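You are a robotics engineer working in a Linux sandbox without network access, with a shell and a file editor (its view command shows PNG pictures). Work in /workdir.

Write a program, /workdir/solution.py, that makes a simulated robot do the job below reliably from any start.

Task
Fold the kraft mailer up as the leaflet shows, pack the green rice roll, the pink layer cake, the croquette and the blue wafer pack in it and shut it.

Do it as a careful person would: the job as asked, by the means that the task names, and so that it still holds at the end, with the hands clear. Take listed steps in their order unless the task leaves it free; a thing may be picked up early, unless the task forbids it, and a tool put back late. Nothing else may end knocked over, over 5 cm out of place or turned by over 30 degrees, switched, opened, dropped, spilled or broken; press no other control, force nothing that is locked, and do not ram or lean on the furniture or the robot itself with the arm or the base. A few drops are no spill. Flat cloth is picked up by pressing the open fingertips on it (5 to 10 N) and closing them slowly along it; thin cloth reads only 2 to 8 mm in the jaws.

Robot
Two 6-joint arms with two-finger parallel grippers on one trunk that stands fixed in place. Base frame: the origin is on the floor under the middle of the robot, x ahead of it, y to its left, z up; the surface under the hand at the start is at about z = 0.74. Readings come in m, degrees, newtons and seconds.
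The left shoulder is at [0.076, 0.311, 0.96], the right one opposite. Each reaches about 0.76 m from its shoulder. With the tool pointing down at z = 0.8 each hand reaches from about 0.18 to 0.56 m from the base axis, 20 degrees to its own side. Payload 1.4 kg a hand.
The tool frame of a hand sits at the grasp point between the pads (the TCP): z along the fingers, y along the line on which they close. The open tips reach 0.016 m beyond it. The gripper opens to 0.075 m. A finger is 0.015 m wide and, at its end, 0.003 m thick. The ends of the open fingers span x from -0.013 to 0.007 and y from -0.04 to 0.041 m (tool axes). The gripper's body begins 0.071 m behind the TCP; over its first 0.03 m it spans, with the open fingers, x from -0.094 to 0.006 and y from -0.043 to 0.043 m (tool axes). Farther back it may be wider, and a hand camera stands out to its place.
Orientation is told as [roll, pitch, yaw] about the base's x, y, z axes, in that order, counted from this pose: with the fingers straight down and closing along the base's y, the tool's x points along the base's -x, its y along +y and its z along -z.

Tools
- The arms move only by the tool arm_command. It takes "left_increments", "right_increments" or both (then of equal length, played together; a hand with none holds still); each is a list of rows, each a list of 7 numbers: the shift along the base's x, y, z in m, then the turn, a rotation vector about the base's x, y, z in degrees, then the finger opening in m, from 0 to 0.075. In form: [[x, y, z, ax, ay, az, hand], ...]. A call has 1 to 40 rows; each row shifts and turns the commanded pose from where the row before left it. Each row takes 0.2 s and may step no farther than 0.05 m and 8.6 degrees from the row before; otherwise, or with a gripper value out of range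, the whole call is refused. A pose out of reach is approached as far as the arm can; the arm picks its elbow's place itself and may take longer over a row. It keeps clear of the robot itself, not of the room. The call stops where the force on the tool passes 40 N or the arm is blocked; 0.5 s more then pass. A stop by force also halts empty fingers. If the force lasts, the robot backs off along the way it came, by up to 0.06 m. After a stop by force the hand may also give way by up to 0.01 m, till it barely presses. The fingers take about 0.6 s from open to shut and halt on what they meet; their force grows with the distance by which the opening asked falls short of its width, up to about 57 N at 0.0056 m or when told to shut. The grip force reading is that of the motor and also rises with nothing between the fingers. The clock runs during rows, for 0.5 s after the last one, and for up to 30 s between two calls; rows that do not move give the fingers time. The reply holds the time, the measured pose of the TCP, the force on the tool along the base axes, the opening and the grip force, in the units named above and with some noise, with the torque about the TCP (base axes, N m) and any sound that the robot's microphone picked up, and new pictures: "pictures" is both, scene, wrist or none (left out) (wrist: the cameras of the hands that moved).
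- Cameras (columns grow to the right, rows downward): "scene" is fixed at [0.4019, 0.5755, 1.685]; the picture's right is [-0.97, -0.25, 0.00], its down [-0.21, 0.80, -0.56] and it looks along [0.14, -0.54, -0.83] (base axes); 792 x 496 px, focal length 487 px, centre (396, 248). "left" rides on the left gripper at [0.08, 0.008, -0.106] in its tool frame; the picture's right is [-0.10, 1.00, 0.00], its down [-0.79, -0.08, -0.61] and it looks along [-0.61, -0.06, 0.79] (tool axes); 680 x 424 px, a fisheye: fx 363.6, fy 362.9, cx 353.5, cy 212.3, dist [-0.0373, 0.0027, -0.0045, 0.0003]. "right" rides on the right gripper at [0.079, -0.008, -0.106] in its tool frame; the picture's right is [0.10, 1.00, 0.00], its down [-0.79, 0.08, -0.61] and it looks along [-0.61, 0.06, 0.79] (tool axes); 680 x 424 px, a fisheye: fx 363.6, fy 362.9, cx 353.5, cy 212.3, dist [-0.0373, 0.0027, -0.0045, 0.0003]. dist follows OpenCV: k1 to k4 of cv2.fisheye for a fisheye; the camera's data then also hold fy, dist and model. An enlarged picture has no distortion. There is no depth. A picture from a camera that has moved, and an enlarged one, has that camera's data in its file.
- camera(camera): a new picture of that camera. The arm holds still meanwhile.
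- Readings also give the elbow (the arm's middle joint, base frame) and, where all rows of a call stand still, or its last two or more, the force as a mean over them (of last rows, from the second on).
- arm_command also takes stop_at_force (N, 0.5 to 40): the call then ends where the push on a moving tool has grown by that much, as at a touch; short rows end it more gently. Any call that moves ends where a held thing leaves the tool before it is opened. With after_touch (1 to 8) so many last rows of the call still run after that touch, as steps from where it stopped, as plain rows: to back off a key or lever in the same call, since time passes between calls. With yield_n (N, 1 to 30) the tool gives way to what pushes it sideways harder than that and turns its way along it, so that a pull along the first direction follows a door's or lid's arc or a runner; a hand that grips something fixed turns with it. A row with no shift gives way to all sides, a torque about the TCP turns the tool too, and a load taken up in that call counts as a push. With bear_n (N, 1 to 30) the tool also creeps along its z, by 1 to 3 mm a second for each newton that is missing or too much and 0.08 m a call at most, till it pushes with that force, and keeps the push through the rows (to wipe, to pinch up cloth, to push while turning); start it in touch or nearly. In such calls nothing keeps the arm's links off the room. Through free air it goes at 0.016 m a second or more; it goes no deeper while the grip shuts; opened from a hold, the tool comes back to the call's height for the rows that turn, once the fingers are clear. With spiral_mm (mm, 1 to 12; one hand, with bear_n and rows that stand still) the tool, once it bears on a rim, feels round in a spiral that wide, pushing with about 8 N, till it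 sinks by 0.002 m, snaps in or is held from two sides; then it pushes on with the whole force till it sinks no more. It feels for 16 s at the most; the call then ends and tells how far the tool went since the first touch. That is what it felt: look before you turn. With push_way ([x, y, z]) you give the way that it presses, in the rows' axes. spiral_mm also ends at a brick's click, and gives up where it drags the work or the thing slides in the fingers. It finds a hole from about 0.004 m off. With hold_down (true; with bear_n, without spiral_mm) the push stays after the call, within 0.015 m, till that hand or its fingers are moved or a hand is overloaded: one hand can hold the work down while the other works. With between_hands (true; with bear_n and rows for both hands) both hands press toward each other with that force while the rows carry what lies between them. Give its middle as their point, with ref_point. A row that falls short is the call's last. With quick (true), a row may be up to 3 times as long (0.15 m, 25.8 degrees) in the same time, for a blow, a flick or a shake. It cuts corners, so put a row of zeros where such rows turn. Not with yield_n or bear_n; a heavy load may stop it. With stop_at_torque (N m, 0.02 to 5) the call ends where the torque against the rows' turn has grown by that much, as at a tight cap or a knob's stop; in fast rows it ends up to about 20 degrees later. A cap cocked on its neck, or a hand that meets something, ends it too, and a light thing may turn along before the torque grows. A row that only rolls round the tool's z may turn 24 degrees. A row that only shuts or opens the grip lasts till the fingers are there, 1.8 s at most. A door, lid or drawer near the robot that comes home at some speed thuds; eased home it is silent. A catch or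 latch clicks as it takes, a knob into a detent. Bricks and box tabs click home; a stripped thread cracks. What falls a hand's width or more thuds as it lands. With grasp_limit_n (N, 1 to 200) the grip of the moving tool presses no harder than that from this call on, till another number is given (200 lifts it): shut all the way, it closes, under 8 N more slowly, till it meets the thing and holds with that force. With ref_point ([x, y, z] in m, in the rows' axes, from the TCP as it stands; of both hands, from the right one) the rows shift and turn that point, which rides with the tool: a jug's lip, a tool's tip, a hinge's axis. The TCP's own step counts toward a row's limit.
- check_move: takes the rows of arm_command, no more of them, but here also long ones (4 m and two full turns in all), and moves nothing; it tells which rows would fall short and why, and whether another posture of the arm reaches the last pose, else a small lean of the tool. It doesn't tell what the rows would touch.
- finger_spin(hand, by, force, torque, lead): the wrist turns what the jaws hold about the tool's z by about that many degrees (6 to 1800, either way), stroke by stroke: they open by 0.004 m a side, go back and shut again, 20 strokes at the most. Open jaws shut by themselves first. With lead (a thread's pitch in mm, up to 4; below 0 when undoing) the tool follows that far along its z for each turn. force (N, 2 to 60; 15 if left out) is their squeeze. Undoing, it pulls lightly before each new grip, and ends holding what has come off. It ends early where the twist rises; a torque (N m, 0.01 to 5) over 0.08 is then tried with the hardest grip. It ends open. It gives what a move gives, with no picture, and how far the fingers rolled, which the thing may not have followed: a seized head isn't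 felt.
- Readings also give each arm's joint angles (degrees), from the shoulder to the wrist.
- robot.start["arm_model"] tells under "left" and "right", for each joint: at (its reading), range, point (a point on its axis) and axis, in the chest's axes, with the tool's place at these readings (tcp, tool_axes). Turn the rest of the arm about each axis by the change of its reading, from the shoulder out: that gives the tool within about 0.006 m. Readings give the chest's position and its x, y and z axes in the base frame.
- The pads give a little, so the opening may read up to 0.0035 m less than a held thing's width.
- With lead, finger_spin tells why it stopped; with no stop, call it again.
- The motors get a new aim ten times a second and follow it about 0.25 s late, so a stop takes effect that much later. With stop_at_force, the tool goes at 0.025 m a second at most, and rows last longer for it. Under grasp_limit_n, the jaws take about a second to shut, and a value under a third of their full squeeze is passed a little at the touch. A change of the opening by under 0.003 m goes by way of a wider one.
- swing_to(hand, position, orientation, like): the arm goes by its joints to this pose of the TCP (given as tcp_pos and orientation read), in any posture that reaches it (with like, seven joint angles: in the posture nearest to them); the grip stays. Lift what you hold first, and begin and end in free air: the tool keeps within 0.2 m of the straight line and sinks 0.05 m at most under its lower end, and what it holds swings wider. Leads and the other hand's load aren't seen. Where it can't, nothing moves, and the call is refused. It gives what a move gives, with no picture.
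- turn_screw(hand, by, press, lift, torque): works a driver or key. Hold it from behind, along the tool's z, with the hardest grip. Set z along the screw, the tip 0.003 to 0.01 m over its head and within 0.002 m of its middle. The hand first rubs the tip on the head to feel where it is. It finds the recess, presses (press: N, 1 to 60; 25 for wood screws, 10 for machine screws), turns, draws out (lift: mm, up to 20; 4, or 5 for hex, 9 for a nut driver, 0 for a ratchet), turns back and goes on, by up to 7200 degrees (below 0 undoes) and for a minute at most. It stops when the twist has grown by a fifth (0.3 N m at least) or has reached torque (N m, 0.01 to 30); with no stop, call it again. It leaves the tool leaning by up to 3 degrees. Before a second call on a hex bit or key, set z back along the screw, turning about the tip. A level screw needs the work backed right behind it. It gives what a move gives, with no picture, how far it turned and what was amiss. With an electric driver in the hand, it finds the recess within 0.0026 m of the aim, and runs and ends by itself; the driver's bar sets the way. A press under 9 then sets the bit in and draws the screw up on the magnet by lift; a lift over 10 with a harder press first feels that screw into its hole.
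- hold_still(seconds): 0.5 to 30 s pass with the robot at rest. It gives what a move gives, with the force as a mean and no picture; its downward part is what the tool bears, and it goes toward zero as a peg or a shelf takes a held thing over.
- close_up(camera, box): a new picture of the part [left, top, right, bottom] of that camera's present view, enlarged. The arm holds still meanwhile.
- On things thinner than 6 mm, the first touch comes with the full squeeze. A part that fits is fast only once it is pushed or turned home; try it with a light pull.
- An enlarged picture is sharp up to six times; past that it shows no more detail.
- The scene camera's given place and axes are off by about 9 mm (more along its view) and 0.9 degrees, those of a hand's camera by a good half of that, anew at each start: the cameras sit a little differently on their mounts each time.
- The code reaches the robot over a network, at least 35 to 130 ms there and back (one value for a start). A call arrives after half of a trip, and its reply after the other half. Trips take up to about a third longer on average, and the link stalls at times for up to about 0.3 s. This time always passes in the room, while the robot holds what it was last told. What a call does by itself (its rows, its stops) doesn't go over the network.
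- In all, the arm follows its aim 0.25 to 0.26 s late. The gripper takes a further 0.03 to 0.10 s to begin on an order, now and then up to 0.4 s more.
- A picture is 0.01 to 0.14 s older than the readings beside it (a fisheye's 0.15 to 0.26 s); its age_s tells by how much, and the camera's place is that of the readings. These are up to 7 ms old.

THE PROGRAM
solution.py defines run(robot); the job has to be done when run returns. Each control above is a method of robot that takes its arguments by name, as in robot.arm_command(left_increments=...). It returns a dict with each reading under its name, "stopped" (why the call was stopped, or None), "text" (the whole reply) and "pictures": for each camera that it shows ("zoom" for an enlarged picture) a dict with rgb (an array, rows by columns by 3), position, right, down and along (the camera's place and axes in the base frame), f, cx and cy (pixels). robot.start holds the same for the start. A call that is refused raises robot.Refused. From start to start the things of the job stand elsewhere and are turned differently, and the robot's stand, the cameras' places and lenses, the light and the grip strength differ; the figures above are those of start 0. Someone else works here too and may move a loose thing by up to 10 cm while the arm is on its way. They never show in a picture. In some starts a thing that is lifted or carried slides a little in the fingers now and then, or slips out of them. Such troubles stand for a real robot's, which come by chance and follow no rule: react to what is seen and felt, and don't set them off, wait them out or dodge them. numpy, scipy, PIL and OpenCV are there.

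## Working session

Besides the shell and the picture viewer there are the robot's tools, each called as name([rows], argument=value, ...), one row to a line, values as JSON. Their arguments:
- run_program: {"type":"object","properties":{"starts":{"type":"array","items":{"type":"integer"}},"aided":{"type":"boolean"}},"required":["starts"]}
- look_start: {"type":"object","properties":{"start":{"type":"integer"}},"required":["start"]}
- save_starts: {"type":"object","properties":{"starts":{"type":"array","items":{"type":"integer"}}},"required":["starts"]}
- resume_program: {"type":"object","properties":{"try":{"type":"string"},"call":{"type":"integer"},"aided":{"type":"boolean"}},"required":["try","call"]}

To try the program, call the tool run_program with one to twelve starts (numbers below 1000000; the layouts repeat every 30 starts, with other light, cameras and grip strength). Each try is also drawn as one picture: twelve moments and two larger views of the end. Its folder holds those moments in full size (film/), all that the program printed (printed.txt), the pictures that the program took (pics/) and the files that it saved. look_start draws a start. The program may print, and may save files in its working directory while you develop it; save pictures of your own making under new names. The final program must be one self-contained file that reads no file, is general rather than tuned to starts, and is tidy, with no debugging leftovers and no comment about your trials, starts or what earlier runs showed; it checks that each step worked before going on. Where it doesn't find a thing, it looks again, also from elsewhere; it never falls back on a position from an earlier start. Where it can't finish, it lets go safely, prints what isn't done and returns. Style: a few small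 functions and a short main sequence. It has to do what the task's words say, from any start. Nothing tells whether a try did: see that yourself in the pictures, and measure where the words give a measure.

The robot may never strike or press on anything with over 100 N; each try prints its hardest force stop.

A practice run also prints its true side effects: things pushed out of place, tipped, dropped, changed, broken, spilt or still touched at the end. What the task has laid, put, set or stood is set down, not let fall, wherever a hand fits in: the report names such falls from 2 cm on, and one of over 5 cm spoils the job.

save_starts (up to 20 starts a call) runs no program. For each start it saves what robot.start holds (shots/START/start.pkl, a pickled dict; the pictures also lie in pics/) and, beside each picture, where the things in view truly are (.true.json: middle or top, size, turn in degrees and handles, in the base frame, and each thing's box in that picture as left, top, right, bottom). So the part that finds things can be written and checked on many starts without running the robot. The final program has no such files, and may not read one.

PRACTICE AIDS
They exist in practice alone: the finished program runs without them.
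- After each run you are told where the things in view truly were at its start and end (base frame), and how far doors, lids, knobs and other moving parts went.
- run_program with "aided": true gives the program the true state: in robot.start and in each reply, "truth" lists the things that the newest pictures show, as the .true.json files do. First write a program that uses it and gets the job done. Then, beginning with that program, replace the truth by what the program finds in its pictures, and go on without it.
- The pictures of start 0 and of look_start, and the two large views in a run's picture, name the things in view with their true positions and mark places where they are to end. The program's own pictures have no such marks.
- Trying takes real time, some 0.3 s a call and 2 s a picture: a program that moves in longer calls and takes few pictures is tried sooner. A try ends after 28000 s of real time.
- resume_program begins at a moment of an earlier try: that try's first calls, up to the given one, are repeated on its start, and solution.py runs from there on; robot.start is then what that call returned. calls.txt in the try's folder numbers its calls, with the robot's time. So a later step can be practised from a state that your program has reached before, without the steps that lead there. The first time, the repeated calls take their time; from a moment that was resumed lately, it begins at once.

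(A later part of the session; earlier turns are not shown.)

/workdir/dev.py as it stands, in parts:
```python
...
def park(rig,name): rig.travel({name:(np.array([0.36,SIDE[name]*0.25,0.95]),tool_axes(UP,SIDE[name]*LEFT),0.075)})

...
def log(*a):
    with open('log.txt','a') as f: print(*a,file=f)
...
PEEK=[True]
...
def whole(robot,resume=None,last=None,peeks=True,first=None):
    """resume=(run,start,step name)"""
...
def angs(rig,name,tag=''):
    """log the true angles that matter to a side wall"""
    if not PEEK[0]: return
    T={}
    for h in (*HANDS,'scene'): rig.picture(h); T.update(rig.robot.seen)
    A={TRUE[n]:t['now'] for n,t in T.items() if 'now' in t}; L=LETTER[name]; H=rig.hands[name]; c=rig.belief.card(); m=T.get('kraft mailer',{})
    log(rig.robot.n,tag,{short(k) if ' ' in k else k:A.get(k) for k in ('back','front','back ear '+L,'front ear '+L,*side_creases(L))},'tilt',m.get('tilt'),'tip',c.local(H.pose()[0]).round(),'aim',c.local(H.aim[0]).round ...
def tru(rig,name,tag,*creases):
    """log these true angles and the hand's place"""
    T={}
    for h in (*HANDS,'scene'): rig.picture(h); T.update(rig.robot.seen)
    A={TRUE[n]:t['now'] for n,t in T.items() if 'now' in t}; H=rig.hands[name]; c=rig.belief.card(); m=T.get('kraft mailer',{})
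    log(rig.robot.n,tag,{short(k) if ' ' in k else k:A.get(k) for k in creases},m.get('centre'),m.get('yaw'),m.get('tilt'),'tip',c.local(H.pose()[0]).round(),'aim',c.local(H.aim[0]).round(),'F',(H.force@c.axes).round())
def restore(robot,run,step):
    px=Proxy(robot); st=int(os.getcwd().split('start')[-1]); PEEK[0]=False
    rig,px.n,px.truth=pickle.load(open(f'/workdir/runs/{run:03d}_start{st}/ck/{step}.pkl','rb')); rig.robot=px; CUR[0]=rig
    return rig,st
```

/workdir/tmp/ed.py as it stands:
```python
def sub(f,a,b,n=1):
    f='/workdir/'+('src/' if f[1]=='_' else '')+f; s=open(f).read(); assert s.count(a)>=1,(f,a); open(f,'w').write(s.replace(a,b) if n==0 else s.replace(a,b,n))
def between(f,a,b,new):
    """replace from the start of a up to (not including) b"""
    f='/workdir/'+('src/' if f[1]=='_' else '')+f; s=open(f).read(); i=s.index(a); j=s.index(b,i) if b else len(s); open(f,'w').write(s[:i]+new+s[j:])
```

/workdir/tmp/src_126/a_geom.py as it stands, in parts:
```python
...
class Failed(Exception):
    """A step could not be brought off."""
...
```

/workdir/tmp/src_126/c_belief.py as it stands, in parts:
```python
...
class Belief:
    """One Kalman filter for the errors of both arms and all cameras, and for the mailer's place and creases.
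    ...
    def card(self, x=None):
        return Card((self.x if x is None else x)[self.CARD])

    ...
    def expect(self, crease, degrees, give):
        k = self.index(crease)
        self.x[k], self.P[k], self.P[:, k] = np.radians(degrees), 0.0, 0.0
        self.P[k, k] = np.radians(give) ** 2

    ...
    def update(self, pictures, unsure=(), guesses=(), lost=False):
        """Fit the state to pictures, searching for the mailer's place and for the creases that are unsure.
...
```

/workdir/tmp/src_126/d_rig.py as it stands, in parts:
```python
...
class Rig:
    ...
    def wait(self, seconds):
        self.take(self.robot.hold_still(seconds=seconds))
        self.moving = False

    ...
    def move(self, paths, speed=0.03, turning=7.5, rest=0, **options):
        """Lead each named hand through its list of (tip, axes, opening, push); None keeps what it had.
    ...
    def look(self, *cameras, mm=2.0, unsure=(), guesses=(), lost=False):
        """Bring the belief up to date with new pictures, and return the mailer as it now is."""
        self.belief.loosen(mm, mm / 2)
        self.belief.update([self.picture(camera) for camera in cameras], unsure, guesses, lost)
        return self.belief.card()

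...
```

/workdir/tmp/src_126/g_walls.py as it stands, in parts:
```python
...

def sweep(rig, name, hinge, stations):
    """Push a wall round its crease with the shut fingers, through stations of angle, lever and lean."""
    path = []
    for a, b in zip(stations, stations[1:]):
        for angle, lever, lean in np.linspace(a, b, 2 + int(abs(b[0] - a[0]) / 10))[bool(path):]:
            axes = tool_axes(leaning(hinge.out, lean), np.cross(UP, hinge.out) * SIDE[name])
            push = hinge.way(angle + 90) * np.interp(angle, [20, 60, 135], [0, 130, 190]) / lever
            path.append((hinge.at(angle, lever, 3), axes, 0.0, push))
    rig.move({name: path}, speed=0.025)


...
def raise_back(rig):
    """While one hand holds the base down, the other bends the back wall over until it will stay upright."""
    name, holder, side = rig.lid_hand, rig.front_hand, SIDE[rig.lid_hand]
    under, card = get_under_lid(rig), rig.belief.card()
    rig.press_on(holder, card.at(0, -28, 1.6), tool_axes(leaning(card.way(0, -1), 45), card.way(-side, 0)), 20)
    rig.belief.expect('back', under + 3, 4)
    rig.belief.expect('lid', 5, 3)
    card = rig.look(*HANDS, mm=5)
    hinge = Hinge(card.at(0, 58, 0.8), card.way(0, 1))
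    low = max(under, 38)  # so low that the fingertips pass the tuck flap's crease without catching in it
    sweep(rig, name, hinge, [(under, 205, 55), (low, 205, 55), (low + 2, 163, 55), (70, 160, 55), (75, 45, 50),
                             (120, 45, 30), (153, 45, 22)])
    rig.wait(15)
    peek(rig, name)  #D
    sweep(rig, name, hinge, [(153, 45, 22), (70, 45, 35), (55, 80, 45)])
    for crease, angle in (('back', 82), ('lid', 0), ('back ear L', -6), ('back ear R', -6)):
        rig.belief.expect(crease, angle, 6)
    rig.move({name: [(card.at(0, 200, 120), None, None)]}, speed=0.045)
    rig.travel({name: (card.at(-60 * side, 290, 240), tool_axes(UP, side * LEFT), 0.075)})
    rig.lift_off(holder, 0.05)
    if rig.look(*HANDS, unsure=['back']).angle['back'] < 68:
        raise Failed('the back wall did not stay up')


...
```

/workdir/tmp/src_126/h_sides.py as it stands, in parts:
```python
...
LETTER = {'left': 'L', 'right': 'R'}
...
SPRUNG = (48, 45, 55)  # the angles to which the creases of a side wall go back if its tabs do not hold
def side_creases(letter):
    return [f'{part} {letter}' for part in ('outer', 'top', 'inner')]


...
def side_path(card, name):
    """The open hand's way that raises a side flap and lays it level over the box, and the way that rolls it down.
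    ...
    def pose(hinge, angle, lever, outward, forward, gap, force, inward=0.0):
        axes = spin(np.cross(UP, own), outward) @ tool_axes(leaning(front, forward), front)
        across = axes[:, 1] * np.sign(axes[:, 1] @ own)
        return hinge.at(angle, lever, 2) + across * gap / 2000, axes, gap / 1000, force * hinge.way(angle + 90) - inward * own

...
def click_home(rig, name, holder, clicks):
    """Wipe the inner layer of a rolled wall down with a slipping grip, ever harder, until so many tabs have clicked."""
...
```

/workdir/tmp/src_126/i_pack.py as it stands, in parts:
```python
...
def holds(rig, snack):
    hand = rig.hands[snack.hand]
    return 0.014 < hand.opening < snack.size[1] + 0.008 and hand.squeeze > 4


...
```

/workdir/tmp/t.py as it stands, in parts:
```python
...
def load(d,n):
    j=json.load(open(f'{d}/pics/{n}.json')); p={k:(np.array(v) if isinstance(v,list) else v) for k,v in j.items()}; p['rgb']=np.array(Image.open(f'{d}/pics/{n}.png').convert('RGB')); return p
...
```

```bash
cd /workdir/tmp; cat > e1.py <<'E'
from ed import *
f='g_walls.py'
sub(f,"def sweep(rig, name, hinge, stations):","def sweep(rig, name, hinge, stations, speed=0.025):")
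sub(f,"rig.move({name: path}, speed=0.025)","rig.move({name: path}, speed=speed)")
sub(f,'''    low = max(under, 38)  # so low that the fingertips pass the tuck flap's crease without catching in it
    sweep(rig, name, hinge, [(under, 205, 55), (low, 205, 55), (low + 2, 163, 55), (70, 160, 55), (75, 45, 50),
                             (120, 45, 30), (153, 45, 22)])
''','''    low = max(under, 38)
    # Slowly, so that the lid's crease does not give way first, and dipping under the tuck flap's crease on the way in.
    sweep(rig, name, hinge, [(under, 205, 55), (low + 6, 208, 55)], speed=0.005)
    tru(rig, name, '(a', 'back', 'lid', 'tuck') if PEEK[0] else None  #D
    sweep(rig, name, hinge, [(low + 6, 208, 55), (low, 160, 55), (70, 150, 55)], speed=0.01)
    tru(rig, name, '(b', 'back', 'lid', 'tuck') if PEEK[0] else None  #D
    sweep(rig, name, hinge, [(70, 150, 55), (75, 45, 50), (120, 45, 30), (153, 45, 22)])
''')
E
python e1.py; cd ..; cat > solution.py <<'E'
import sys; sys.path.insert(0,'/workdir')
import dev
from dev import *
def run(robot):
    rig,_=restore(robot,127,'raise_back'); PEEK[0]=True
    raise_back(rig)
    print(''.join(l[:90].rstrip()+'\n' for l in open('log.txt')))
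E
sed -n '/^def side_creases/,$p' src/h_sides.py
```

```text
def side_creases(letter):
    return [f'{part} {letter}' for part in ('outer', 'top', 'inner')]


def slanted(card, name, outward, forward):
    """The direction that leans from the vertical to the hand's own side and to the box's front by these angles."""
    return unit(UP + np.tan(np.radians(outward)) * card.way(-SIDE[name], 0) + np.tan(np.radians(forward)) * card.way(0, -1))


def fold_ear(rig, name, wall, most=172):
    """Sweep the ear on this hand's side of the front or back wall round, nearly flat against that wall."""
    card, back = rig.belief.card(), wall == 'back'
    own, ear = card.way(-SIDE[name], 0), f'{wall} ear {LETTER[name]}'
    hinge = Hinge(card.on(wall, -SIDE[name] * 89.4, 84 if back else -84), own, card.R[NAMES.index(wall)][:, 2])
    axes = tool_axes(slanted(card, name, *((42, 22) if back else (32, -8))), own + 0.45 * back * card.way(0, 1))
    first = min(card.angle[ear], 60) - 6
    rig.move({name: [(hinge.at(first, 110, 12) + UP * 0.06, axes, 0.0), (hinge.at(first, 85, 12), None, None),
                     (hinge.at(first, 37, 10), None, None)]}, speed=0.04)
    rig.move({name: [(hinge.at(a, 35, 5) - UP * np.interp(a, [70, 130], [0, 0.012 * back]), None, None, 2.5 * hinge.way(a + 90))
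                     for a in np.linspace(first, most, 11)[1:]]}, speed=0.02)
    rig.wait(5 if back else 1.5)
    peek(rig, name)  #D
    rig.move({name: [(hinge.at(a, 35, 5), None, None) for a in range(most - 20, 45, -20)]
              + [(hinge.at(30, 90) + UP * 0.05, None, None)]})
    rig.belief.expect(ear, 90, 8)
    rig.belief.doubt('back', 5)


def side_path(card, name):
    """The open hand's way that raises a side flap and lays it level over the box, and the way that rolls it down.

    The roll begins close to the wall's top, so that the first crease of the top bends as far as the second.
    """
    own, front, u = card.way(-SIDE[name], 0), card.way(0, -1), -SIDE[name]
    foot, top = Hinge(card.at(u * 91.7, -15, 0.8), own), Hinge(card.at(u * 88.5, -15, 62.8), UP, -own)

    def pose(hinge, angle, lever, outward, forward, gap, force, inward=0.0):
        axes = spin(np.cross(UP, own), outward) @ tool_axes(leaning(front, forward), front)
        across = axes[:, 1] * np.sign(axes[:, 1] @ own)
        return hinge.at(angle, lever, 2) + across * gap / 2000, axes, gap / 1000, force * hinge.way(angle + 90) - inward * own

    if card.angle['outer ' + LETTER[name]] > 30:
        rise = [pose(foot, 80, 90, 45, 25, 75, 0), pose(top, 55, 58, 42, 25, 72, 0, 4), pose(top, 88, 47, 25, 25, 55, 0, 3)]
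    else:
        rise = [pose(foot, 8, 145, 35, 0, 0, 0), pose(foot, 7, 105, 40, 0, 0, 0), pose(foot, 30, 110, 45, 5, 0, 1),
                pose(foot, 50, 113, 45, 10, 0, 1), pose(foot, 70, 114, 35, 20, 25, 1), pose(foot, 90, 114, 25, 25, 50, 1),
                pose(top, 30, 48, 25, 25, 52, 2), pose(top, 60, 45, 25, 25, 53, 2), pose(top, 90, 45, 25, 25, 55, 2)]
    return rise, [pose(top, 90, 22, 25, 25, 30, 3), pose(top, 120, 22, 18, 25, 28, 5), pose(top, 135, 36, 12, 25, 34, 3),
                  pose(top, 150, 50, 8, 25, 34, 1.5), pose(top, 175, 50, 0, 25, 18, 0)]


def squeeze_flat(rig, name, tip):
    """Take a new grip on a rolled wall, and another where its tabs wedge on the base. Returns whether it is flat."""
    hand = rig.hands[name]
    for _ in range(5):
        with suppress(Failed):
            rig.move({name: [(None, None, hand.opening + 0.004), (tip, None, None)]}, grasp_limit_n=200)
            rig.move({name: [(tip, None, 0.0)]}, grasp_limit_n=40, rest=3)
        if hand.opening < 0.009:
            return hand.opening > 0.0035
    return False


def click_home(rig, name, holder, clicks):
    """Wipe the inner layer of a rolled wall down with a slipping grip, ever harder, until so many tabs have clicked."""
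    tip = rig.hands[name].aim[0]
    for push in (19, 24, 28, 30, 30):
        if not squeeze_flat(rig, name, tip):
            return False
        if push > 24:
            holder.release()
        with suppress(Failed):
            rig.move({name: [(tip, None, 0.0)]}, grasp_limit_n=0.65 * push, rest=1)
            rig.move({name: [(tip - UP * 0.003, None, 0.0, -push * UP)]}, rest=2)
        angs(rig, name, f'click {push} {rig.clicks}')  #D
        log('push', push, rig.clicks)  #D
        rig.move({name: [(tip - UP * 0.003, None, 0.0)]}, grasp_limit_n=200, rest=2)
        if rig.clicks >= clicks:
            return True
    return False


def roll_side(rig, name, holder):
    """Raise the side wall on this hand's side, roll its inner wall down and press its tabs home."""
    belief, L = rig.belief, LETTER[name]
    rise, creases = side_path(belief.card(), name)[0], side_creases(L)
    rig.move({name: [(rise[0][0] + UP * 0.08, *rise[0][1:3]), rise[0]]}, speed=0.04)
    if rise[0][0][2] < TABLE + 0.04:
        holder.roll(9)
        rig.move({name: [rise[1]]})
        holder.roll(-9, 8)
    for back, stretch in ((86, rise[1:-1]), (89, rise[-1:])):
        holder.bend({'back': back}, force=8)
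        rig.move({name: stretch}, speed=0.015)
    holder.bend({'back': 90}, force=8)
    for crease, angle, give in zip(creases, (88, 87, 11), (2, 5, 4)):
        belief.expect(crease, angle, give)
    rise, roll = side_path(rig.look(name, mm=5), name)
    rig.move({name: roll}, speed=0.015)
    angs(rig, name, 'rolled')  #D
    if click_home(rig, name, holder, 2 if name == rig.front_hand else 4):
        for crease in creases:
            belief.expect(crease, 90, 0.5)
        rig.holds[name] = creases[0]
        return
    rig.move({name: [pose[:3] for pose in (roll[-2], *rise[:0:-1])] + [(rise[1][0] + UP * 0.07, None, 0.075)]}, grasp_limit_n=200)
    rig.park(name)
    for crease, angle in zip(creases, SPRUNG):
        belief.expect(crease, angle, 12)
    if rig.look(name, 'scene', mm=5, unsure=creases, guesses=[dict.fromkeys(creases, 90)]).angle[creases[0]] < 30:
        belief.expect('back ear ' + L, 10, 12)
    raise Failed(f'the tabs of the {name} wall did not click home')


def side_hold(rig, name):
    u = -SIDE[name]
    return Hold(rig, name, 'outer ' + LETTER[name], (u * 124, -12, 2.5), (u, -0.55), (0, -1))


def ear_hold(rig, name, slant):
    u, (along, up) = -SIDE[name], np.cos(np.radians([slant, 90 - slant]))
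    return Hold(rig, name, 'back ear ' + LETTER[name], (u * 120, 92), (u * along, up), (u * up, -along))


def raise_by_ear(rig, name):
    """Pinch a back ear as steeply as the arm reaches, however far the back wall leans, and stand that wall up."""
    card, hand = rig.belief.card(), rig.hands[name]
    slant = next((slant for slant in range(48, 5, -5)
                  if all(hand.reaches(*ear_hold(rig, name, slant).pose(card, off), 0.5) for off in (0, 70))), 8)
    hold = ear_hold(rig, name, slant).take()
    log('slant', slant)  #D
    if slant < 38:
        hold.bend({'back': 70})
        for axes, grip in ((None, 8), (ear_hold(rig, name, 38).pose(rig.belief.card())[1], 8), (None, 200)):
            rig.move({name: [(None, axes, None)]}, turning=4, grasp_limit_n=grip, rest=2)
        rig.belief.expect('back', 66, 3)  # the ear slips back a little in the light grip
    hold.bend({'back': 93, hold.panel: 84}, force=8)
    return hold


def open_ears(card, name):
    return [wall for wall in ('back', 'front') if card.angle[f'{wall} ear {LETTER[name]}'] < 72]


def fold_ears(rig, name):
    """Fold in both ears on one hand's side while the other hand holds the front wall."""
    card = rig.look(name, unsure=['back'])
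    for _ in range(5):
        if open_ears(card, name):
            wall = open_ears(card, name)[0]
            fold_ear(rig, name, wall)
            card = rig.look(name, unsure=[f'{wall} ear {LETTER[name]}', 'back'])
    if open_ears(card, name):
        raise Failed(f'the {name} ears did not stay folded')


def first_ears(rig):
    name = rig.front_hand
    if open_ears(rig.belief.card(), name):
        hold = front_hold(rig, rig.lid_hand).take()
        hold.bend({'front': 90})
        fold_ears(rig, name)
        hold.release()
        rig.belief.expect('front', 92, 4)
        rig.park(*HANDS)
    if open_ears(rig.look(*HANDS, unsure=['back', 'back ear ' + LETTER[name], 'front ear ' + LETTER[name]]), name):
        raise Failed(f'the {name} ears did not stay folded')


def second_ears(rig):
    front_hold(rig, rig.front_hand).take().bend({'front': 90})
    fold_ears(rig, rig.lid_hand)


def first_side(rig):
    """While one hand holds the back wall upright by its ear, the other rolls its side wall."""
    name = rig.front_hand
    if any(open_ears(rig.belief.card(), hand) for hand in HANDS):
        first_ears(rig)
        second_ears(rig)
    hold = raise_by_ear(rig, rig.lid_hand)
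    front_hold(rig, name).release()
    rig.belief.expect('front', 92, 4)
    rig.park(name)
    if rig.look(name, unsure=['back']).angle['back'] < 82:
        raise Failed('the back wall could not be held upright')
    rig.belief.expect('back', BACK_STOP, 0.5)
    rig.hands[hold.name].aim = rig.hands[hold.name].pose()
    roll_side(rig, name, hold)
    hold.release()
    rig.belief.expect('back', 89, 2)
    rig.park(hold.name)


def second_side(rig):
    """While one hand holds the finished side wall, the other rolls its own."""
    name, hold = rig.lid_hand, side_hold(rig, rig.front_hand).take()
    rig.look(name)
    roll_side(rig, name, hold)
    side_hold(rig, name).release()
    rig.park(name)


def box_place(rig):
    return 0.442, np.clip(rig.station(0.17, 0.0)[1], -0.05, 0.05), -90


def centre_box(rig):
    """Set the box where both hands reach into it, unless it stands there and is free."""
    hold = side_hold(rig, rig.front_hand)
    if not hold.held():
        card = rig.look(*HANDS, mm=4)
        if card.near(*box_place(rig)):
            return
        hold = side_hold(rig, 'left' if card.origin[1] > box_place(rig)[1] else 'right')
    hold.take().carry(*box_place(rig))
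    hold.release()
    rig.park(*HANDS)
    if not rig.look(*HANDS, 'scene', mm=5).near(*box_place(rig)):
        raise Failed('the box could not be set in place')
```

resume_program(try="127_start160", call=58, aided=true)

```text
start 160: the program ran to its end; ended at 167 s after 37 calls; force stops 0; side effects: none; picture: runs/130_start160/film.png
truly, at the start (base frame, m): kraft mailer middle [0.404, 0.022, 0.741], turned -132.0 degrees; green rice roll middle [0.443, 0.435, 0.754], turned -138.0 degrees; kraft mailer inside top [0.407, 0.019, 0.742], turned -132.0 degrees; pink layer cake middle [0.492, 0.372, 0.754], turned -147.0 degrees; croquette middle [0.436, -0.45, 0.754], turned -38.0 degrees; blue wafer pack middle [0.482, -0.385, 0.753], turned -29.0 degrees; kraft mailer right back ear middle [0.391, -0.122, 0.741], turned to 0.0 degrees (shut 90.0, open 0.0); kraft mailer left front ear middle [0.418, 0.165, 0.741], turned to -0.0 degrees (shut 90.0, open 0.0); kraft mailer right inner wall middle [0.277, -0.118, 0.741], turned to -0.0 degrees (shut 90.0, open 0.0); kraft mailer right wall top middle [0.299, -0.094, 0.741], turned to -0.0 degrees (shut 90.0, open 0.0); kraft mailer right lid wing middle [0.464, -0.178, 0.741], turned to 0.0 degrees (shut 90.0, open 0.0); kraft mailer front wall middle [0.339, 0.081, 0.741], turned to 0.0 degrees (shut 90.0, open 0.0); kraft mailer right outer wall middle [0.321, -0.069, 0.741], turned to -0.0 degrees (shut 90.0, open 0.0); kraft mailer left outer wall middle [0.487, 0.112, 0.741], turned to -0.0 degrees (shut 90.0, open 0.0); kraft mailer left wall top middle [0.51, 0.137, 0.741], turned to 0.0 degrees (shut 90.0, open 0.0); kraft mailer back wall middle [0.47, -0.039, 0.741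], turned to -0.0 degrees (shut 90.0, open 0.0)
truly, at the end (base frame, m): kraft mailer middle [0.361, 0.089, 0.741], turned -175.0 degrees; kraft mailer inside top [0.361, 0.085, 0.742], turned -175.0 degrees; pink layer cake middle [0.492, 0.372, 0.754], turned -147.0 degrees; croquette middle [0.436, -0.45, 0.754], turned -38.0 degrees; blue wafer pack middle [0.482, -0.385, 0.753], turned -29.0 degrees; kraft mailer front wall middle [0.353, 0.173, 0.756], turned to 29.4 degrees (shut 90.0, open 0.0); kraft mailer back wall middle [0.367, 0.026, 0.772], turned to 81.3 degrees (shut 90.0, open 0.0); kraft mailer lid middle [0.367, 0.018, 0.859], turned to 5.3 degrees (shut 90.0, open 0.0); kraft mailer left front ear middle [0.468, 0.183, 0.755], turned to 0.1 degrees (shut 90.0, open 0.0); kraft mailer right front ear middle [0.238, 0.161, 0.755], turned to 0.0 degrees (shut 90.0, open 0.0); kraft mailer left outer wall middle [0.483, 0.1, 0.741], turned to 0.0 degrees (shut 90.0, open 0.0); kraft mailer right outer wall middle [0.238, 0.077, 0.741], turned to -0.0 degrees (shut 90.0, open 0.0); kraft mailer left back ear middle [0.481, 0.037, 0.77], turned to -1.1 degrees (shut 90.0, open 0.0); kraft mailer right back ear middle [0.252, 0.015, 0.77], turned to -1.1 degrees (shut 90.0, open 0.0); kraft mailer left lid wing middle [0.474, 0.028, 0.861], turned to 0.9 degrees (shut 90.0, open 0.0); kraft mailer right lid wing middle [0.261, 0.009, 0.861], turned to 0.9 degrees (shut 90.0, open 0.0)
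truly, parts that move: kraft mailer right back ear turns from 90 (shut) to 0 (open) degrees: 0 at the start, -4.4 to 0.7 on the way, -1.1 at the end; kraft mailer left front ear turns from 90 (shut) to 0 (open) degrees: -0 at the start, -0 to 0.1 on the way, 0.1 at the end; kraft mailer right inner wall turns from 90 (shut) to 0 (open) degrees: -0 at the start, -0 to -0 on the way, -0 at the end; kraft mailer right wall top turns from 90 (shut) to 0 (open) degrees: -0 at the start, -0.1 to -0 on the way, -0.1 at the end; kraft mailer right lid wing turns from 90 (shut) to 0 (open) degrees: 0 at the start, 0 to 1 on the way, 0.9 at the end; kraft mailer front wall turns from 90 (shut) to 0 (open) degrees: 0 at the start, 0 to 41.5 on the way, 29.4 at the end; kraft mailer right outer wall turns from 90 (shut) to 0 (open) degrees: -0 at the start, -0.1 to -0 on the way, -0 at the end; kraft mailer left outer wall turns from 90 (shut) to 0 (open) degrees: -0 at the start, -0 to 0.2 on the way, 0 at the end
62 l151 r126 0.96 E(367,80,-175) T-E(-7,5,0)
66 peek E(367,80,-175) T-E(-7,9,0) tilt17 front 17/40 | tip [  1. -99.   4.] aim [   0. -1
75 l77 r65 0.97 E(365,83,-175) T-E(-4,6,0) front 29/28 back 6/5 lid 6/5
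80 (a {'back': 33.9, 'lid': 12.9, 'tuck': 4.5} [0.361, 0.089, 0.741] -175.0 0 tip [  3. 21
85 (b {'back': 59.5, 'lid': 16.4, 'tuck': 1.2} [0.361, 0.089, 0.741] -175.0 0 tip [  0. 11
88 peek E(365,83,-175) T-E(-4,6,0) back 140/5 lid 1/5 beL -4/0 beR -4/-0 | tip [ 4. 17. 29
95 l92 r73 1.00 E(365,83,-175) T-E(-4,6,0) back 81/80 lid 5/7 beL -1/-2 beR -1/-6
```

```bash
cd /workdir/tmp; cat > e1.py <<'E'
from ed import *
f='g_walls.py'
between(f,"    low = max(under, 38)\n","    rig.wait(15)",'''    low = max(under, 30)
    # The lid's crease gives way first if the fingers hurry or rub in along the card, so they go in clear of it.
    sweep(rig, name, hinge, [(under, 205, 55), (64, 208, 55)], speed=0.006)
    tru(rig, name, '(a', 'back', 'lid', 'tuck') if PEEK[0] else None  #D
    sweep(rig, name, hinge, [(64, 208, 55), (low, 205, 55), (low, 150, 55)])
    tru(rig, name, '(b', 'back', 'lid', 'tuck') if PEEK[0] else None  #D
    sweep(rig, name, hinge, [(low, 150, 55), (72, 145, 55)], speed=0.012)
    tru(rig, name, '(c', 'back', 'lid', 'tuck') if PEEK[0] else None  #D
    sweep(rig, name, hinge, [(72, 145, 55), (75, 45, 50), (120, 45, 30), (153, 45, 22)])
''')
E
cat ed.py; python e1.py; cd ..; sed -n '/^def raise_back/,/^def turn_round/p' src/g_walls.py | sed -n 8,24p; python rr.py 127_start162 left 199 216 | cut -c1-150; python mont.py runs/127_start162 @ov/0199,@ov/0210,@ov/0247_l,@ov/0189 2 0.85
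```

```text
def sub(f,a,b,n=1):
    f='/workdir/'+('src/' if f[1]=='_' else '')+f; s=open(f).read(); assert s.count(a)>=1,(f,a); open(f,'w').write(s.replace(a,b) if n==0 else s.replace(a,b,n))
def between(f,a,b,new):
    """replace from the start of a up to (not including) b"""
    f='/workdir/'+('src/' if f[1]=='_' else '')+f; s=open(f).read(); i=s.index(a); j=s.index(b,i) if b else len(s); open(f,'w').write(s[:i]+new+s[j:])
    card = rig.look(*HANDS, mm=5)
    hinge = Hinge(card.at(0, 58, 0.8), card.way(0, 1))
    low = max(under, 30)
    # The lid's crease gives way first if the fingers hurry or rub in along the card, so they go in clear of it.
    sweep(rig, name, hinge, [(under, 205, 55), (64, 208, 55)], speed=0.006)
    tru(rig, name, '(a', 'back', 'lid', 'tuck') if PEEK[0] else None  #D
    sweep(rig, name, hinge, [(64, 208, 55), (low, 205, 55), (low, 150, 55)])
    tru(rig, name, '(b', 'back', 'lid', 'tuck') if PEEK[0] else None  #D
    sweep(rig, name, hinge, [(low, 150, 55), (72, 145, 55)], speed=0.012)
    tru(rig, name, '(c', 'back', 'lid', 'tuck') if PEEK[0] else None  #D
    sweep(rig, name, hinge, [(72, 145, 55), (75, 45, 50), (120, 45, 30), (153, 45, 22)])
    rig.wait(15)
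    peek(rig, name)  #D
    sweep(rig, name, hinge, [(153, 45, 22), (70, 45, 35), (55, 80, 45)])
    for crease, angle in (('back', 82), ('lid', 0), ('back ear L', -6), ('back ear R', -6)):
        rig.belief.expect(crease, angle, 6)
    rig.move({name: [(card.at(0, 200, 120), None, None)]}, speed=0.045)
199 cam left []
200 366.3 {'l': 15} [413.7 254.  768.9] F [-3.7, -1.0, 2.1] w 0.0001 38.8  
201 367.4 {'r': 3} [413.4 253.7 769. ] F [0.4, 0.5, 0.4] w 0.0001 39.6  
202 368.4 {'l': 2} [412.  213.9 761.4] F [0.6, 0.8, 1.7] w 0.0001 39.8  
203 369.6 {'r': 3} [411.9 214.1 761.4] F [0.1, 0.6, 0.7] w 0.0001 39.1  
204 371.4 {'r': 6} [411.9 214.1 761.4] F [1.1, 0.1, 0.1] w 0.0001 39.4  
205 375.5 {'l': 15} [399.6  91.  823.3] F [-0.1, 0.2, 1.7] w 0.0529 0.1  
206 377.2 {'r': 6} [399.6  91.  823.3] F [0.1, 0.7, 1.2] w 0.0529 0.0  
207 378.7 {'l': 2} [399.6  86.3 807.1] F [-0.2, 2.6, 4.9] w 0.0546 0.1  
208 380.5 {'r': 6} [399.6  86.2 807. ] F [-1.5, 3.1, 5.7] w 0.0547 0.0  
209 381.5 {} [399.6  86.2 807. ] F [-1.8, 3.4, 5.7] w 0.0547 0.4  
210 cam left []
211 383.8 {'l': 7} [409.7  80.1 809.7] F [-8.7, 11.6, 21.2] w 0.0299 51.1  
212 384.9 {'l': 2} [412.8  79.2 810.3] F [-9.3, 5.5, 20.3] w 0.0349 4.6  
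213 391.6 {'l': 4} [413.9  79.3 810.4] F [-8.3, 4.4, 20.8] w 0.022 33.7  
214 392.8 {'l': 2} [417.   76.5 805.6] F [-6.2, 2.7, 15.4] w 0.0273 7.8  
215 394.6 {'l': 4} [417.5  77.4 805.6] F [-5.4, 0.5, 17.4] w 0.0226 37.6  
216 395.9 {'l': 2} [421.3  74.5 799.1] F [-1.3, -0.9, 10.6] w 0.0287 14.7  
runs/127_start162 ['0189_right', '0199_left', '0210_left', '0247_left']
```

resume_program(try="127_start160", call=58, aided=true)

```text
start 160: the program ran to its end; ended at 173 s after 43 calls; force stops 0; side effects: none; picture: runs/131_start160/film.png
truly, at the start (base frame, m): kraft mailer middle [0.404, 0.022, 0.741], turned -132.0 degrees; green rice roll middle [0.443, 0.435, 0.754], turned -138.0 degrees; kraft mailer inside top [0.407, 0.019, 0.742], turned -132.0 degrees; pink layer cake middle [0.492, 0.372, 0.754], turned -147.0 degrees; croquette middle [0.436, -0.45, 0.754], turned -38.0 degrees; blue wafer pack middle [0.482, -0.385, 0.753], turned -29.0 degrees; kraft mailer right back ear middle [0.391, -0.122, 0.741], turned to 0.0 degrees (shut 90.0, open 0.0); kraft mailer left front ear middle [0.418, 0.165, 0.741], turned to -0.0 degrees (shut 90.0, open 0.0); kraft mailer right inner wall middle [0.277, -0.118, 0.741], turned to -0.0 degrees (shut 90.0, open 0.0); kraft mailer right wall top middle [0.299, -0.094, 0.741], turned to -0.0 degrees (shut 90.0, open 0.0); kraft mailer right lid wing middle [0.464, -0.178, 0.741], turned to 0.0 degrees (shut 90.0, open 0.0); kraft mailer front wall middle [0.339, 0.081, 0.741], turned to 0.0 degrees (shut 90.0, open 0.0); kraft mailer right outer wall middle [0.321, -0.069, 0.741], turned to -0.0 degrees (shut 90.0, open 0.0); kraft mailer left outer wall middle [0.487, 0.112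, 0.741], turned to -0.0 degrees (shut 90.0, open 0.0); kraft mailer left wall top middle [0.51, 0.137, 0.741], turned to 0.0 degrees (shut 90.0, open 0.0); kraft mailer back wall middle [0.47, -0.039, 0.741], turned to -0.0 degrees (shut 90.0, open 0.0)
truly, at the end (base frame, m): kraft mailer middle [0.361, 0.089, 0.741], turned -175.0 degrees; kraft mailer inside top [0.361, 0.085, 0.742], turned -175.0 degrees; pink layer cake middle [0.492, 0.372, 0.754], turned -147.0 degrees; croquette middle [0.436, -0.45, 0.754], turned -38.0 degrees; blue wafer pack middle [0.482, -0.385, 0.753], turned -29.0 degrees; kraft mailer front wall middle [0.353, 0.173, 0.756], turned to 29.3 degrees (shut 90.0, open 0.0); kraft mailer back wall middle [0.367, 0.026, 0.772], turned to 81.1 degrees (shut 90.0, open 0.0); kraft mailer lid middle [0.368, 0.013, 0.858], turned to 0.1 degrees (shut 90.0, open 0.0); kraft mailer right front ear middle [0.239, 0.161, 0.755], turned to 0.1 degrees (shut 90.0, open 0.0); kraft mailer left front ear middle [0.468, 0.182, 0.755], turned to 0.1 degrees (shut 90.0, open 0.0); kraft mailer right outer wall middle [0.238, 0.077, 0.741], turned to -0.0 degrees (shut 90.0, open 0.0); kraft mailer left outer wall middle [0.483, 0.1, 0.741], turned to 0.0 degrees (shut 90.0, open 0.0); kraft mailer right back ear middle [0.252, 0.015, 0.77], turned to -0.9 degrees (shut 90.0, open 0.0); kraft mailer left back ear middle [0.481, 0.036, 0.77], turned to -0.9 degrees (shut 90.0, open 0.0); kraft mailer right lid wing middle [0.261, 0.003, 0.86], turned to 0.6 degrees (shut 90.0, open 0.0); kraft mailer left lid wing middle [0.474, 0.022, 0.86], turned to 0.6 degrees (shut 90.0, open 0.0)
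truly, parts that move: kraft mailer right back ear turns from 90 (shut) to 0 (open) degrees: 0 at the start, -6.1 to 0.7 on the way, -0.9 at the end; kraft mailer left front ear turns from 90 (shut) to 0 (open) degrees: -0 at the start, -0 to 0.1 on the way, 0.1 at the end; kraft mailer right inner wall turns from 90 (shut) to 0 (open) degrees: -0 at the start, -0 to -0 on the way, -0 at the end; kraft mailer right wall top turns from 90 (shut) to 0 (open) degrees: -0 at the start, -0.1 to -0 on the way, -0.1 at the end; kraft mailer right lid wing turns from 90 (shut) to 0 (open) degrees: 0 at the start, 0 to 1 on the way, 0.6 at the end; kraft mailer front wall turns from 90 (shut) to 0 (open) degrees: 0 at the start, 0 to 41.5 on the way, 29.3 at the end; kraft mailer right outer wall turns from 90 (shut) to 0 (open) degrees: -0 at the start, -0 to 0.1 on the way, -0 at the end; kraft mailer left outer wall turns from 90 (shut) to 0 (open) degrees: -0 at the start, -0 to 0.2 on the way, 0 at the end
62 l152 r127 0.96 E(367,80,-175) T-E(-7,5,0)
66 peek E(367,80,-175) T-E(-7,9,0) tilt17 front 17/40 | tip [  1. -98.   4.] aim [  -0. -1
75 l76 r65 0.97 E(365,83,-175) T-E(-4,5,0) front 29/28 back 6/4 lid 6/6
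81 (a {'back': 54.6, 'lid': 11.9, 'tuck': 4.1} [0.361, 0.088, 0.741] -175.0 0 tip [ -0. 15
86 (b {'back': 34.2, 'lid': 3.9, 'tuck': 1.8} [0.361, 0.089, 0.741] -175.0 0 tip [  2. 191
91 (c {'back': 66.8, 'lid': 7.3, 'tuck': 1.3} [0.361, 0.089, 0.741] -175.0 0 tip [  1. 106
94 peek E(365,83,-175) T-E(-4,6,0) back 141/4 lid -0/6 beL -6/-0 beR -6/-0 | tip [ 4. 17.
101 l85 r75 1.00 E(365,83,-175) T-E(-4,6,0) back 81/79 beL -1/-3 beR -1/-7
```

View /workdir/tmp/v.png

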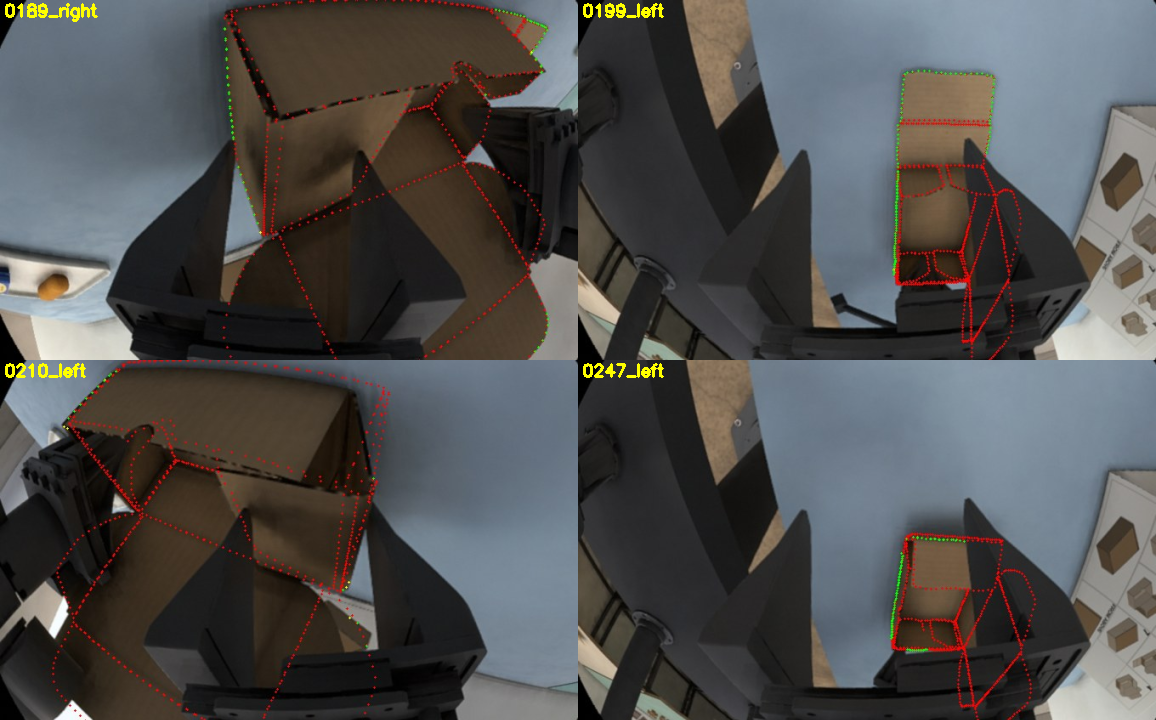

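```bash
cd /workdir; sed -i "/if PEEK\[0\] else None  #D/d" src/g_walls.py; sed -n '/    def update/,$p' src/c_belief.py | head -150
```

```text
    def update(self, pictures, unsure=(), guesses=(), lost=False):
        """Fit the state to pictures, searching for the mailer's place and for the creases that are unsure.

        The search starts from the fit to the nearest edges, from each guess at other crease angles and,
        if the mailer is lost, from places round about.
        """
        views = [(picture, *warmth(picture['rgb'])) for picture in pictures]
        for picture in pictures:
            if picture['camera'] in HANDS:
                self.advance(picture['camera'], picture['posture'][0])
        prior, free = (self.x.copy(), self.P.copy()), [0, 1, 2] + [3 + CREASES.index(crease) for crease in unsure]

        def fit_from(state):
            self.x, self.P = prior[0].copy(), prior[1].copy()
            moved = state != self.x[self.CARD]
            if moved.any():
                self.x[self.CARD] = state
                self.P[self.CARD, self.CARD] += np.diag((moved * self.STRIDE / 4) ** 2)
                self.loosen(4, 2)
            for view in views:
                self.fit_edges(*view)
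            return self.cover(views)(self.x[self.CARD]) - 0.02 * moved.any(), self.x, self.P

        before, first = self.cover(views), prior[0][self.CARD]
        fits = [fit_from(first)]
        start = self.x[self.CARD]  #D
        better = self.climb(self.cover(views), self.x[self.CARD], free)
        if (better != self.x[self.CARD]).any():
            fits.append(fit_from(np.where(better != self.x[self.CARD], better, first)))
        for guess in guesses:
            state = np.r_[first[:3], [np.radians(guess[c]) if c in guess else a for c, a in zip(CREASES, first[3:])]]
            fits.append(fit_from(self.climb(before, state, free)))
        if lost:
            fits += [fit_from(self.climb(before, state, free)) for state in (first, *self.far_places(before, first))]
        _, self.x, self.P = max(fits, key=lambda fit: fit[0])
        self.overlap = fits[0][0], max(fit[0] for fit in fits), (self.x[self.CARD] - start) * (np.abs(self.x[self.CARD] - start) > self.STRIDE / 6)  #D

    def cover(self, views):
        """A function that tells how well the mailer in a given state covers the kraft in these views, and no table."""
        ballots = []
        for picture, warm, light in views:
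            cam, warm, light = self.camera(picture)[0], warm[2::4, 2::4], light[2::4, 2::4]
            x, y, _ = on_plane(cam, np.indices(warm.shape)[::-1].transpose(1, 2, 0) * 4 + 2.5, TABLE).transpose(2, 0, 1)
            kraft = (warm > 0.09) & (light > 45) & (np.abs(x - self.table_edge - 0.23) < 0.22) & (np.abs(y) < 0.5)
            ballots.append((cam, (kraft * 1.0 - ((warm < -0.05) & (light > 70))) / max(kraft.sum(), 600)))

        def score(state):
            rim, total = Card(state).rim()[0], 0.0
            for cam, votes in ballots:
                pixels = np.clip(np.round(project(cam, rim) / 4 - 0.6), -500, 500).astype(np.int32)
                mask = np.zeros(votes.shape, np.uint8)
                for k in range(len(NAMES)):
                    cv2.fillPoly(mask, [pixels[RIM_PANEL == k]], 1)
                total += votes[mask > 0].sum() / len(ballots)
            return total

        return score

    def climb(self, cover, state, free):
        """The state, changed in its free entries for as long as that pays in cover."""
        def score(jump):
            return (cover(state + jump) - 0.02 * jump[:3].any() - 0.008 * np.count_nonzero(jump[3:])
                    - 0.003 * np.abs(jump / self.STRIDE).sum())

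        steps = [size * row for row in np.diag(self.STRIDE)[free] for size in (-3, -2, -1, -0.5, -0.25, 0.25, 0.5, 1, 2, 3)]
        jump = np.zeros_like(self.STRIDE)
        best = score(jump)
        for _ in range(12):
            scores = [score(jump + step) for step in steps]
            if max(scores) <= best:
                break
            jump, best = jump + steps[np.argmax(scores)], max(scores)
        return state + jump

    @staticmethod
    def far_places(cover, state):
        """The two best of many places round about for the mailer, with its creases as they are."""
        jumps = np.mgrid[-0.105:0.11:0.035, -0.105:0.11:0.035, -1.5:1.6:0.25].reshape(3, -1).T
        return sorted(state + np.pad(jumps, ((0, 0), (0, len(CREASES)))), key=cover)[-2:]

    def fit_edges(self, picture, warm, light):
        """Fit the state to the edges between card and table near the expected outline."""
        x, spread = self.x, self.P
        information = np.linalg.inv(self.P)
        for tolerance in (6.0, 4.0, 2.5, 1.5, 1.0, 0.8):
            pixels, normal, J, panels = self.outline(picture, x)
            if len(pixels) < 10:
                return
            reach = np.minimum(2.5 * np.sqrt(np.einsum('ni,ij,nj->n', J, spread, J)) + 2 * tolerance, 70)
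            steps = np.arange(-int(reach.max()) - 5, int(reach.max()) + 5.5, 0.5)
            line = pixels[:, None] + steps[None, :, None] * normal[:, None]
            w, lit = sample(warm, line), sample(light, line) > 45
            edge = (w[:, 6:-10] - w[:, 10:-6]) * (lit[:, :-16] & lit[:, 16:] & (w[:, :-16] > 0.09) & (w[:, 16:] < 0.02))
            steps = steps[8:-8]
            edge *= np.abs(steps) <= reach[:, None]
            peak = (edge[:, 1:-1] >= edge[:, :-2]) & (edge[:, 1:-1] > edge[:, 2:]) & (edge[:, 1:-1] > 0.04)
            nearest = np.where(peak, np.abs(steps[1:-1]), np.inf).argmin(1) + 1
            ok = peak.any(1)
            if ok.sum() < 10:
                return
            offset, Jk = steps[nearest][ok], J[ok]
            step = np.zeros_like(x)
            for scale in np.geomspace(max(np.median(np.abs(offset)), tolerance), tolerance, 6):
                weight = 1 / (1 + ((offset - Jk @ step) / scale) ** 2) ** 2 / (1.5 * scale) ** 2
                spread = np.linalg.inv(information + (Jk.T * weight) @ Jk)
                step = spread @ (Jk.T @ (weight * offset) - information @ (x - self.x))
            x = x + step
        self.x, self.P = x, (spread + spread.T) / 2
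        self.__dict__.setdefault("trace",{})[picture['camera']] = (pixels, pixels[ok] + offset[:, None] * normal[ok], np.abs(offset - Jk @ step) < 2)  #D
```

```bash
cd /workdir; cat > tmp/fd.py <<'E'
import sys; sys.path.insert(0,'/workdir')
from dev import *
import glob,copy
out=[]
for d in sorted(glob.glob('/workdir/runs/127_*')+glob.glob('/workdir/runs/124_*')):
    for l in open(d+'/log.txt'):
        m=re.match(r'(\d+) ([lr])\d+ [\d.]+ .* i([LR]) (\d+)/(\d+)',l)
        if not m or abs(int(m.group(5))-11)>4: continue
        b,pics,unsure,truth=pickle.load(open(d+'/bp/%04d.pkl'%int(m.group(1)),'rb')); L=m.group(3)
        cr=side_creases(L); T=truth[('left' if L=='L' else 'right')+' outer wall']['now']
        Belief.update(b,pics,cr[:1],[dict(zip(cr,(70,80,28)))])
        out.append('%s%s %.0f/%.0f'%(d[-3:],L,T,b.card().angle[cr[0]]))
print('; '.join(out))
E
python tmp/fd.py
```

```text
120R 90/90; 120L 75/71; 123R 88/88; 123L 89/89; 125L 85/86; 125R 89/89; 128L 87/88; 128R 89/89; 136R 86/87; 136L 89/89; 137L 88/89; 137R 88/89; 141L 87/88; 141R 56/67; 141R 90/90; 144L 87/87; 144R 88/88; 147L 87/88; 147R 88/89; 148R 88/89; 148L 89/89; 151R 87/87; 151L 88/89; 152L 88/88; 152R 88/88; 157R 88/88; 157L 88/88; 159R 89/89; 159L 88/89; 161R 89/89; 161L 88/88; 162R 88/89; 162L 67/69; 162L 90/88; 162L 90/90; 172R 86/86; 172L 89/89; 173L 87/88; 173R 88/88; 179L 88/89; 179R 90/90
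```

```bash
cd /workdir/tmp; cat > e1.py <<'E'
from ed import *
f='h_sides.py'
sub(f,"    if card.angle['outer ' + LETTER[name]] > 30:\n","    angles = [card.angle[crease] for crease in side_creases(LETTER[name])]\n    if angles[0] > 30 and sum(angles) > 125:\n")
between(f,"    rise, roll = side_path(rig.look(name, mm=5), name)\n","def side_hold",'''    card = rig.look(name, mm=5, unsure=creases[:1], guesses=[dict(zip(creases, (70, 80, 28)))])
    rise, roll = side_path(card, name)
    if card.angle[creases[0]] < 78:
        back_out(rig, name, rise[:0:-1], (35, 45, 15))
        raise Failed(f'the {name} wall did not come upright')
    rig.move({name: roll}, speed=0.015)
    angs(rig, name, 'rolled')  #D
    if not click_home(rig, name, holder, 2 if name == rig.front_hand else 4):
        back_out(rig, name, [roll[-2], *rise[:0:-1]], SPRUNG)
        raise Failed(f'the tabs of the {name} wall did not click home')
    for crease in creases:
        belief.expect(crease, 90, 0.5)
    rig.holds[name] = creases[0]


''')
sub(f,"def roll_side(rig, name, holder):",'''def back_out(rig, name, path, sprung):
    """Take a hand off an unfinished side wall by a path, and see whether its creases have sprung back to these angles."""
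    creases = side_creases(LETTER[name])
    rig.move({name: [pose[:3] for pose in path] + [(path[-1][0] + UP * 0.07, None, 0.075)]}, grasp_limit_n=200)
    rig.park(name)
    for crease, angle in zip(creases, sprung):
        rig.belief.expect(crease, angle, 12)
    if rig.look(name, 'scene', mm=5, unsure=creases, guesses=[dict.fromkeys(creases, 90)]).angle[creases[0]] < 30:
        rig.belief.expect('back ear ' + LETTER[name], 10, 12)


def roll_side(rig, name, holder):''')
E
python e1.py; cd ..; head -8 src/h_sides.py; cat > solution.py <<'E'
import sys; sys.path.insert(0,'/workdir')
import dev
from dev import *
def run(robot):
    whole(robot,(127,162,'second_side'),'second_side',peeks=False)
    print(''.join(l[:150].rstrip()+'\n' for l in open('log.txt')))
E
```

```text
# ---------------------------------------------------------------- ears and side walls

LETTER = {'left': 'L', 'right': 'R'}
BACK_STOP = 91.5  # the angle at which the back wall's folded ears meet the base
SPRUNG = (48, 45, 55)  # the angles to which the creases of a side wall go back if its tabs do not hold
```

resume_program(try="127_start162", call=197, aided=true)

```text
start 162: the program ran to its end; ended at 444 s after 51 calls; force stops 0; side effects: order box right side is still touched; order box right inner is still touched; picture: runs/132_start162/film.png
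truly, at the start (base frame, m): kraft mailer middle [0.442, 0.103, 0.741], turned 48.0 degrees; green rice roll middle [0.356, 0.463, 0.754], turned 2.0 degrees; kraft mailer inside top [0.439, 0.106, 0.742], turned 48.0 degrees; pink layer cake middle [0.358, 0.543, 0.754], turned -7.0 degrees; croquette middle [0.584, -0.351, 0.754], turned 115.0 degrees; blue wafer pack middle [0.513, -0.389, 0.753], turned 124.0 degrees; kraft mailer lid middle [0.31, 0.221, 0.741], turned to -0.0 degrees (shut 90.0, open 0.0); kraft mailer tuck flap middle [0.247, 0.278, 0.741], turned to -0.0 degrees (shut 90.0, open 0.0); kraft mailer right lid wing middle [0.38, 0.302, 0.741], turned to 0.0 degrees (shut 90.0, open 0.0); kraft mailer back wall middle [0.376, 0.163, 0.741], turned to -0.0 degrees (shut 90.0, open 0.0); kraft mailer left lid wing middle [0.238, 0.143, 0.741], turned to 0.0 degrees (shut 90.0, open 0.0); kraft mailer right back ear middle [0.454, 0.248, 0.741], turned to 0.0 degrees (shut 90.0, open 0.0); kraft mailer left back ear middle [0.3, 0.076, 0.741], turned to 0.0 degrees (shut 90.0, open 0.0); snack tray middle [0.548, -0.37, 0.745], turned 118.0 degrees; kraft mailer right outer wall middle [0.524, 0.195, 0.741], turned to -0.0 degrees (shut 90.0, open 0.0); kraft mailer left outer wall middle [0.36, 0.012, 0.741], turned to -0.0 degrees (shut 90.0, open 0.0)
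truly, at the end (base frame, m): kraft mailer middle [0.423, -0.006, 0.741], turned -94.0 degrees; green rice roll middle [0.356, 0.463, 0.754], turned 2.0 degrees; kraft mailer inside top [0.427, -0.007, 0.742], turned -94.0 degrees; pink layer cake middle [0.358, 0.543, 0.754], turned -7.0 degrees; croquette middle [0.584, -0.351, 0.754], turned 115.0 degrees; blue wafer pack middle [0.513, -0.389, 0.753], turned 124.0 degrees; kraft mailer right wall top middle [0.416, -0.095, 0.803], turned to 92.2 degrees (shut 90.0, open 0.0); kraft mailer right inner wall middle [0.417, -0.093, 0.772], turned to 88.2 degrees (shut 90.0, open 0.0); kraft mailer right outer wall middle [0.416, -0.098, 0.772], turned to 90.3 degrees (shut 90.0, open 0.0); kraft mailer right front ear middle [0.385, -0.093, 0.77], turned to 89.8 degrees (shut 90.0, open 0.0); kraft mailer right lid wing middle [0.466, -0.117, 0.861], turned to -0.3 degrees (shut 90.0, open 0.0); kraft mailer front wall middle [0.366, -0.002, 0.772], turned to 90.9 degrees (shut 90.0, open 0.0); kraft mailer back wall middle [0.481, -0.011, 0.772], turned to 90.0 degrees (shut 90.0, open 0.0); kraft mailer lid middle [0.474, -0.01, 0.86], turned to 6.6 degrees (shut 90.0, open 0.0); kraft mailer left inner wall middle [0.429, 0.081, 0.773], turned to 90.4 degrees (shut 90.0, open 0.0); kraft mailer left wall top middle [0.43, 0.083, 0.803], turned to 89.7 degrees (shut 90.0, open 0.0)
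truly, parts that move: kraft mailer lid turns from 90 (shut) to 0 (open) degrees: -0 at the start, -0 to 8.5 on the way, 6.6 at the end; kraft mailer tuck flap turns from 90 (shut) to 0 (open) degrees: -0 at the start, -0.4 to 1.6 on the way, -0.4 at the end; kraft mailer right lid wing turns from 90 (shut) to 0 (open) degrees: 0 at the start, -0.4 to 0.9 on the way, -0.3 at the end; kraft mailer back wall turns from 90 (shut) to 0 (open) degrees: -0 at the start, -1 to 138.6 on the way, 90 at the end; kraft mailer left lid wing turns from 90 (shut) to 0 (open) degrees: 0 at the start, -0.7 to 1.3 on the way, -0.7 at the end; kraft mailer right back ear turns from 90 (shut) to 0 (open) degrees: 0 at the start, -3.2 to 172 on the way, 89.9 at the end; kraft mailer left back ear turns from 90 (shut) to 0 (open) degrees: 0 at the start, -2.7 to 172 on the way, 89.6 at the end; kraft mailer right outer wall turns from 90 (shut) to 0 (open) degrees: -0 at the start, -0 to 90.5 on the way, 90.3 at the end
DONE
== second_side 197
199 l132 0.99 E(417,6,-94) T-E(0,2,1) tilt1 feL 90/89 feR 90/91 beR 90/101 tR 91/90 iR 89/90
210 l48 0.92>0.97 JUMP {'x': 8, 'y': -21, 'outer L': -20, 'top L': -6, 'inner L': 18} E(421,-17,-94) T-E(1,11,-1) beL 91/84 oL 69/67 tL 80/81 iL 28/29
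215 l91 s88 0.41 E(421,-11,-95) T-E(1,6,0) iL 15/15 beR 90/101
RETRY second_side the left wall did not come upright
225 l167 r70 s46 0.62>0.66 JUMP {'outer L': 27, 'top L': 46, 'inner L': 75} E(420,-11,-95) T-E(2,6,0) beL 92/83 oL 82/83 tL 53/90 iL 15/90
228 r94 0.97 E(422,-10,-95) T-E(0,5,-0) iL 15/90
take right outer R [-0.7  0.7 -0. ]
232 l81 0.69 E(420,-11,-95) T-E(2,7,1) beL 92/84 iL 15/90
240 l90 0.99 E(421,-13,-95) T-E(1,7,1) beL 93/84 oL 90/88 tL 67/87 iL 19/11
  ! 245  heard: click, click
push 19 4
== end 248
```

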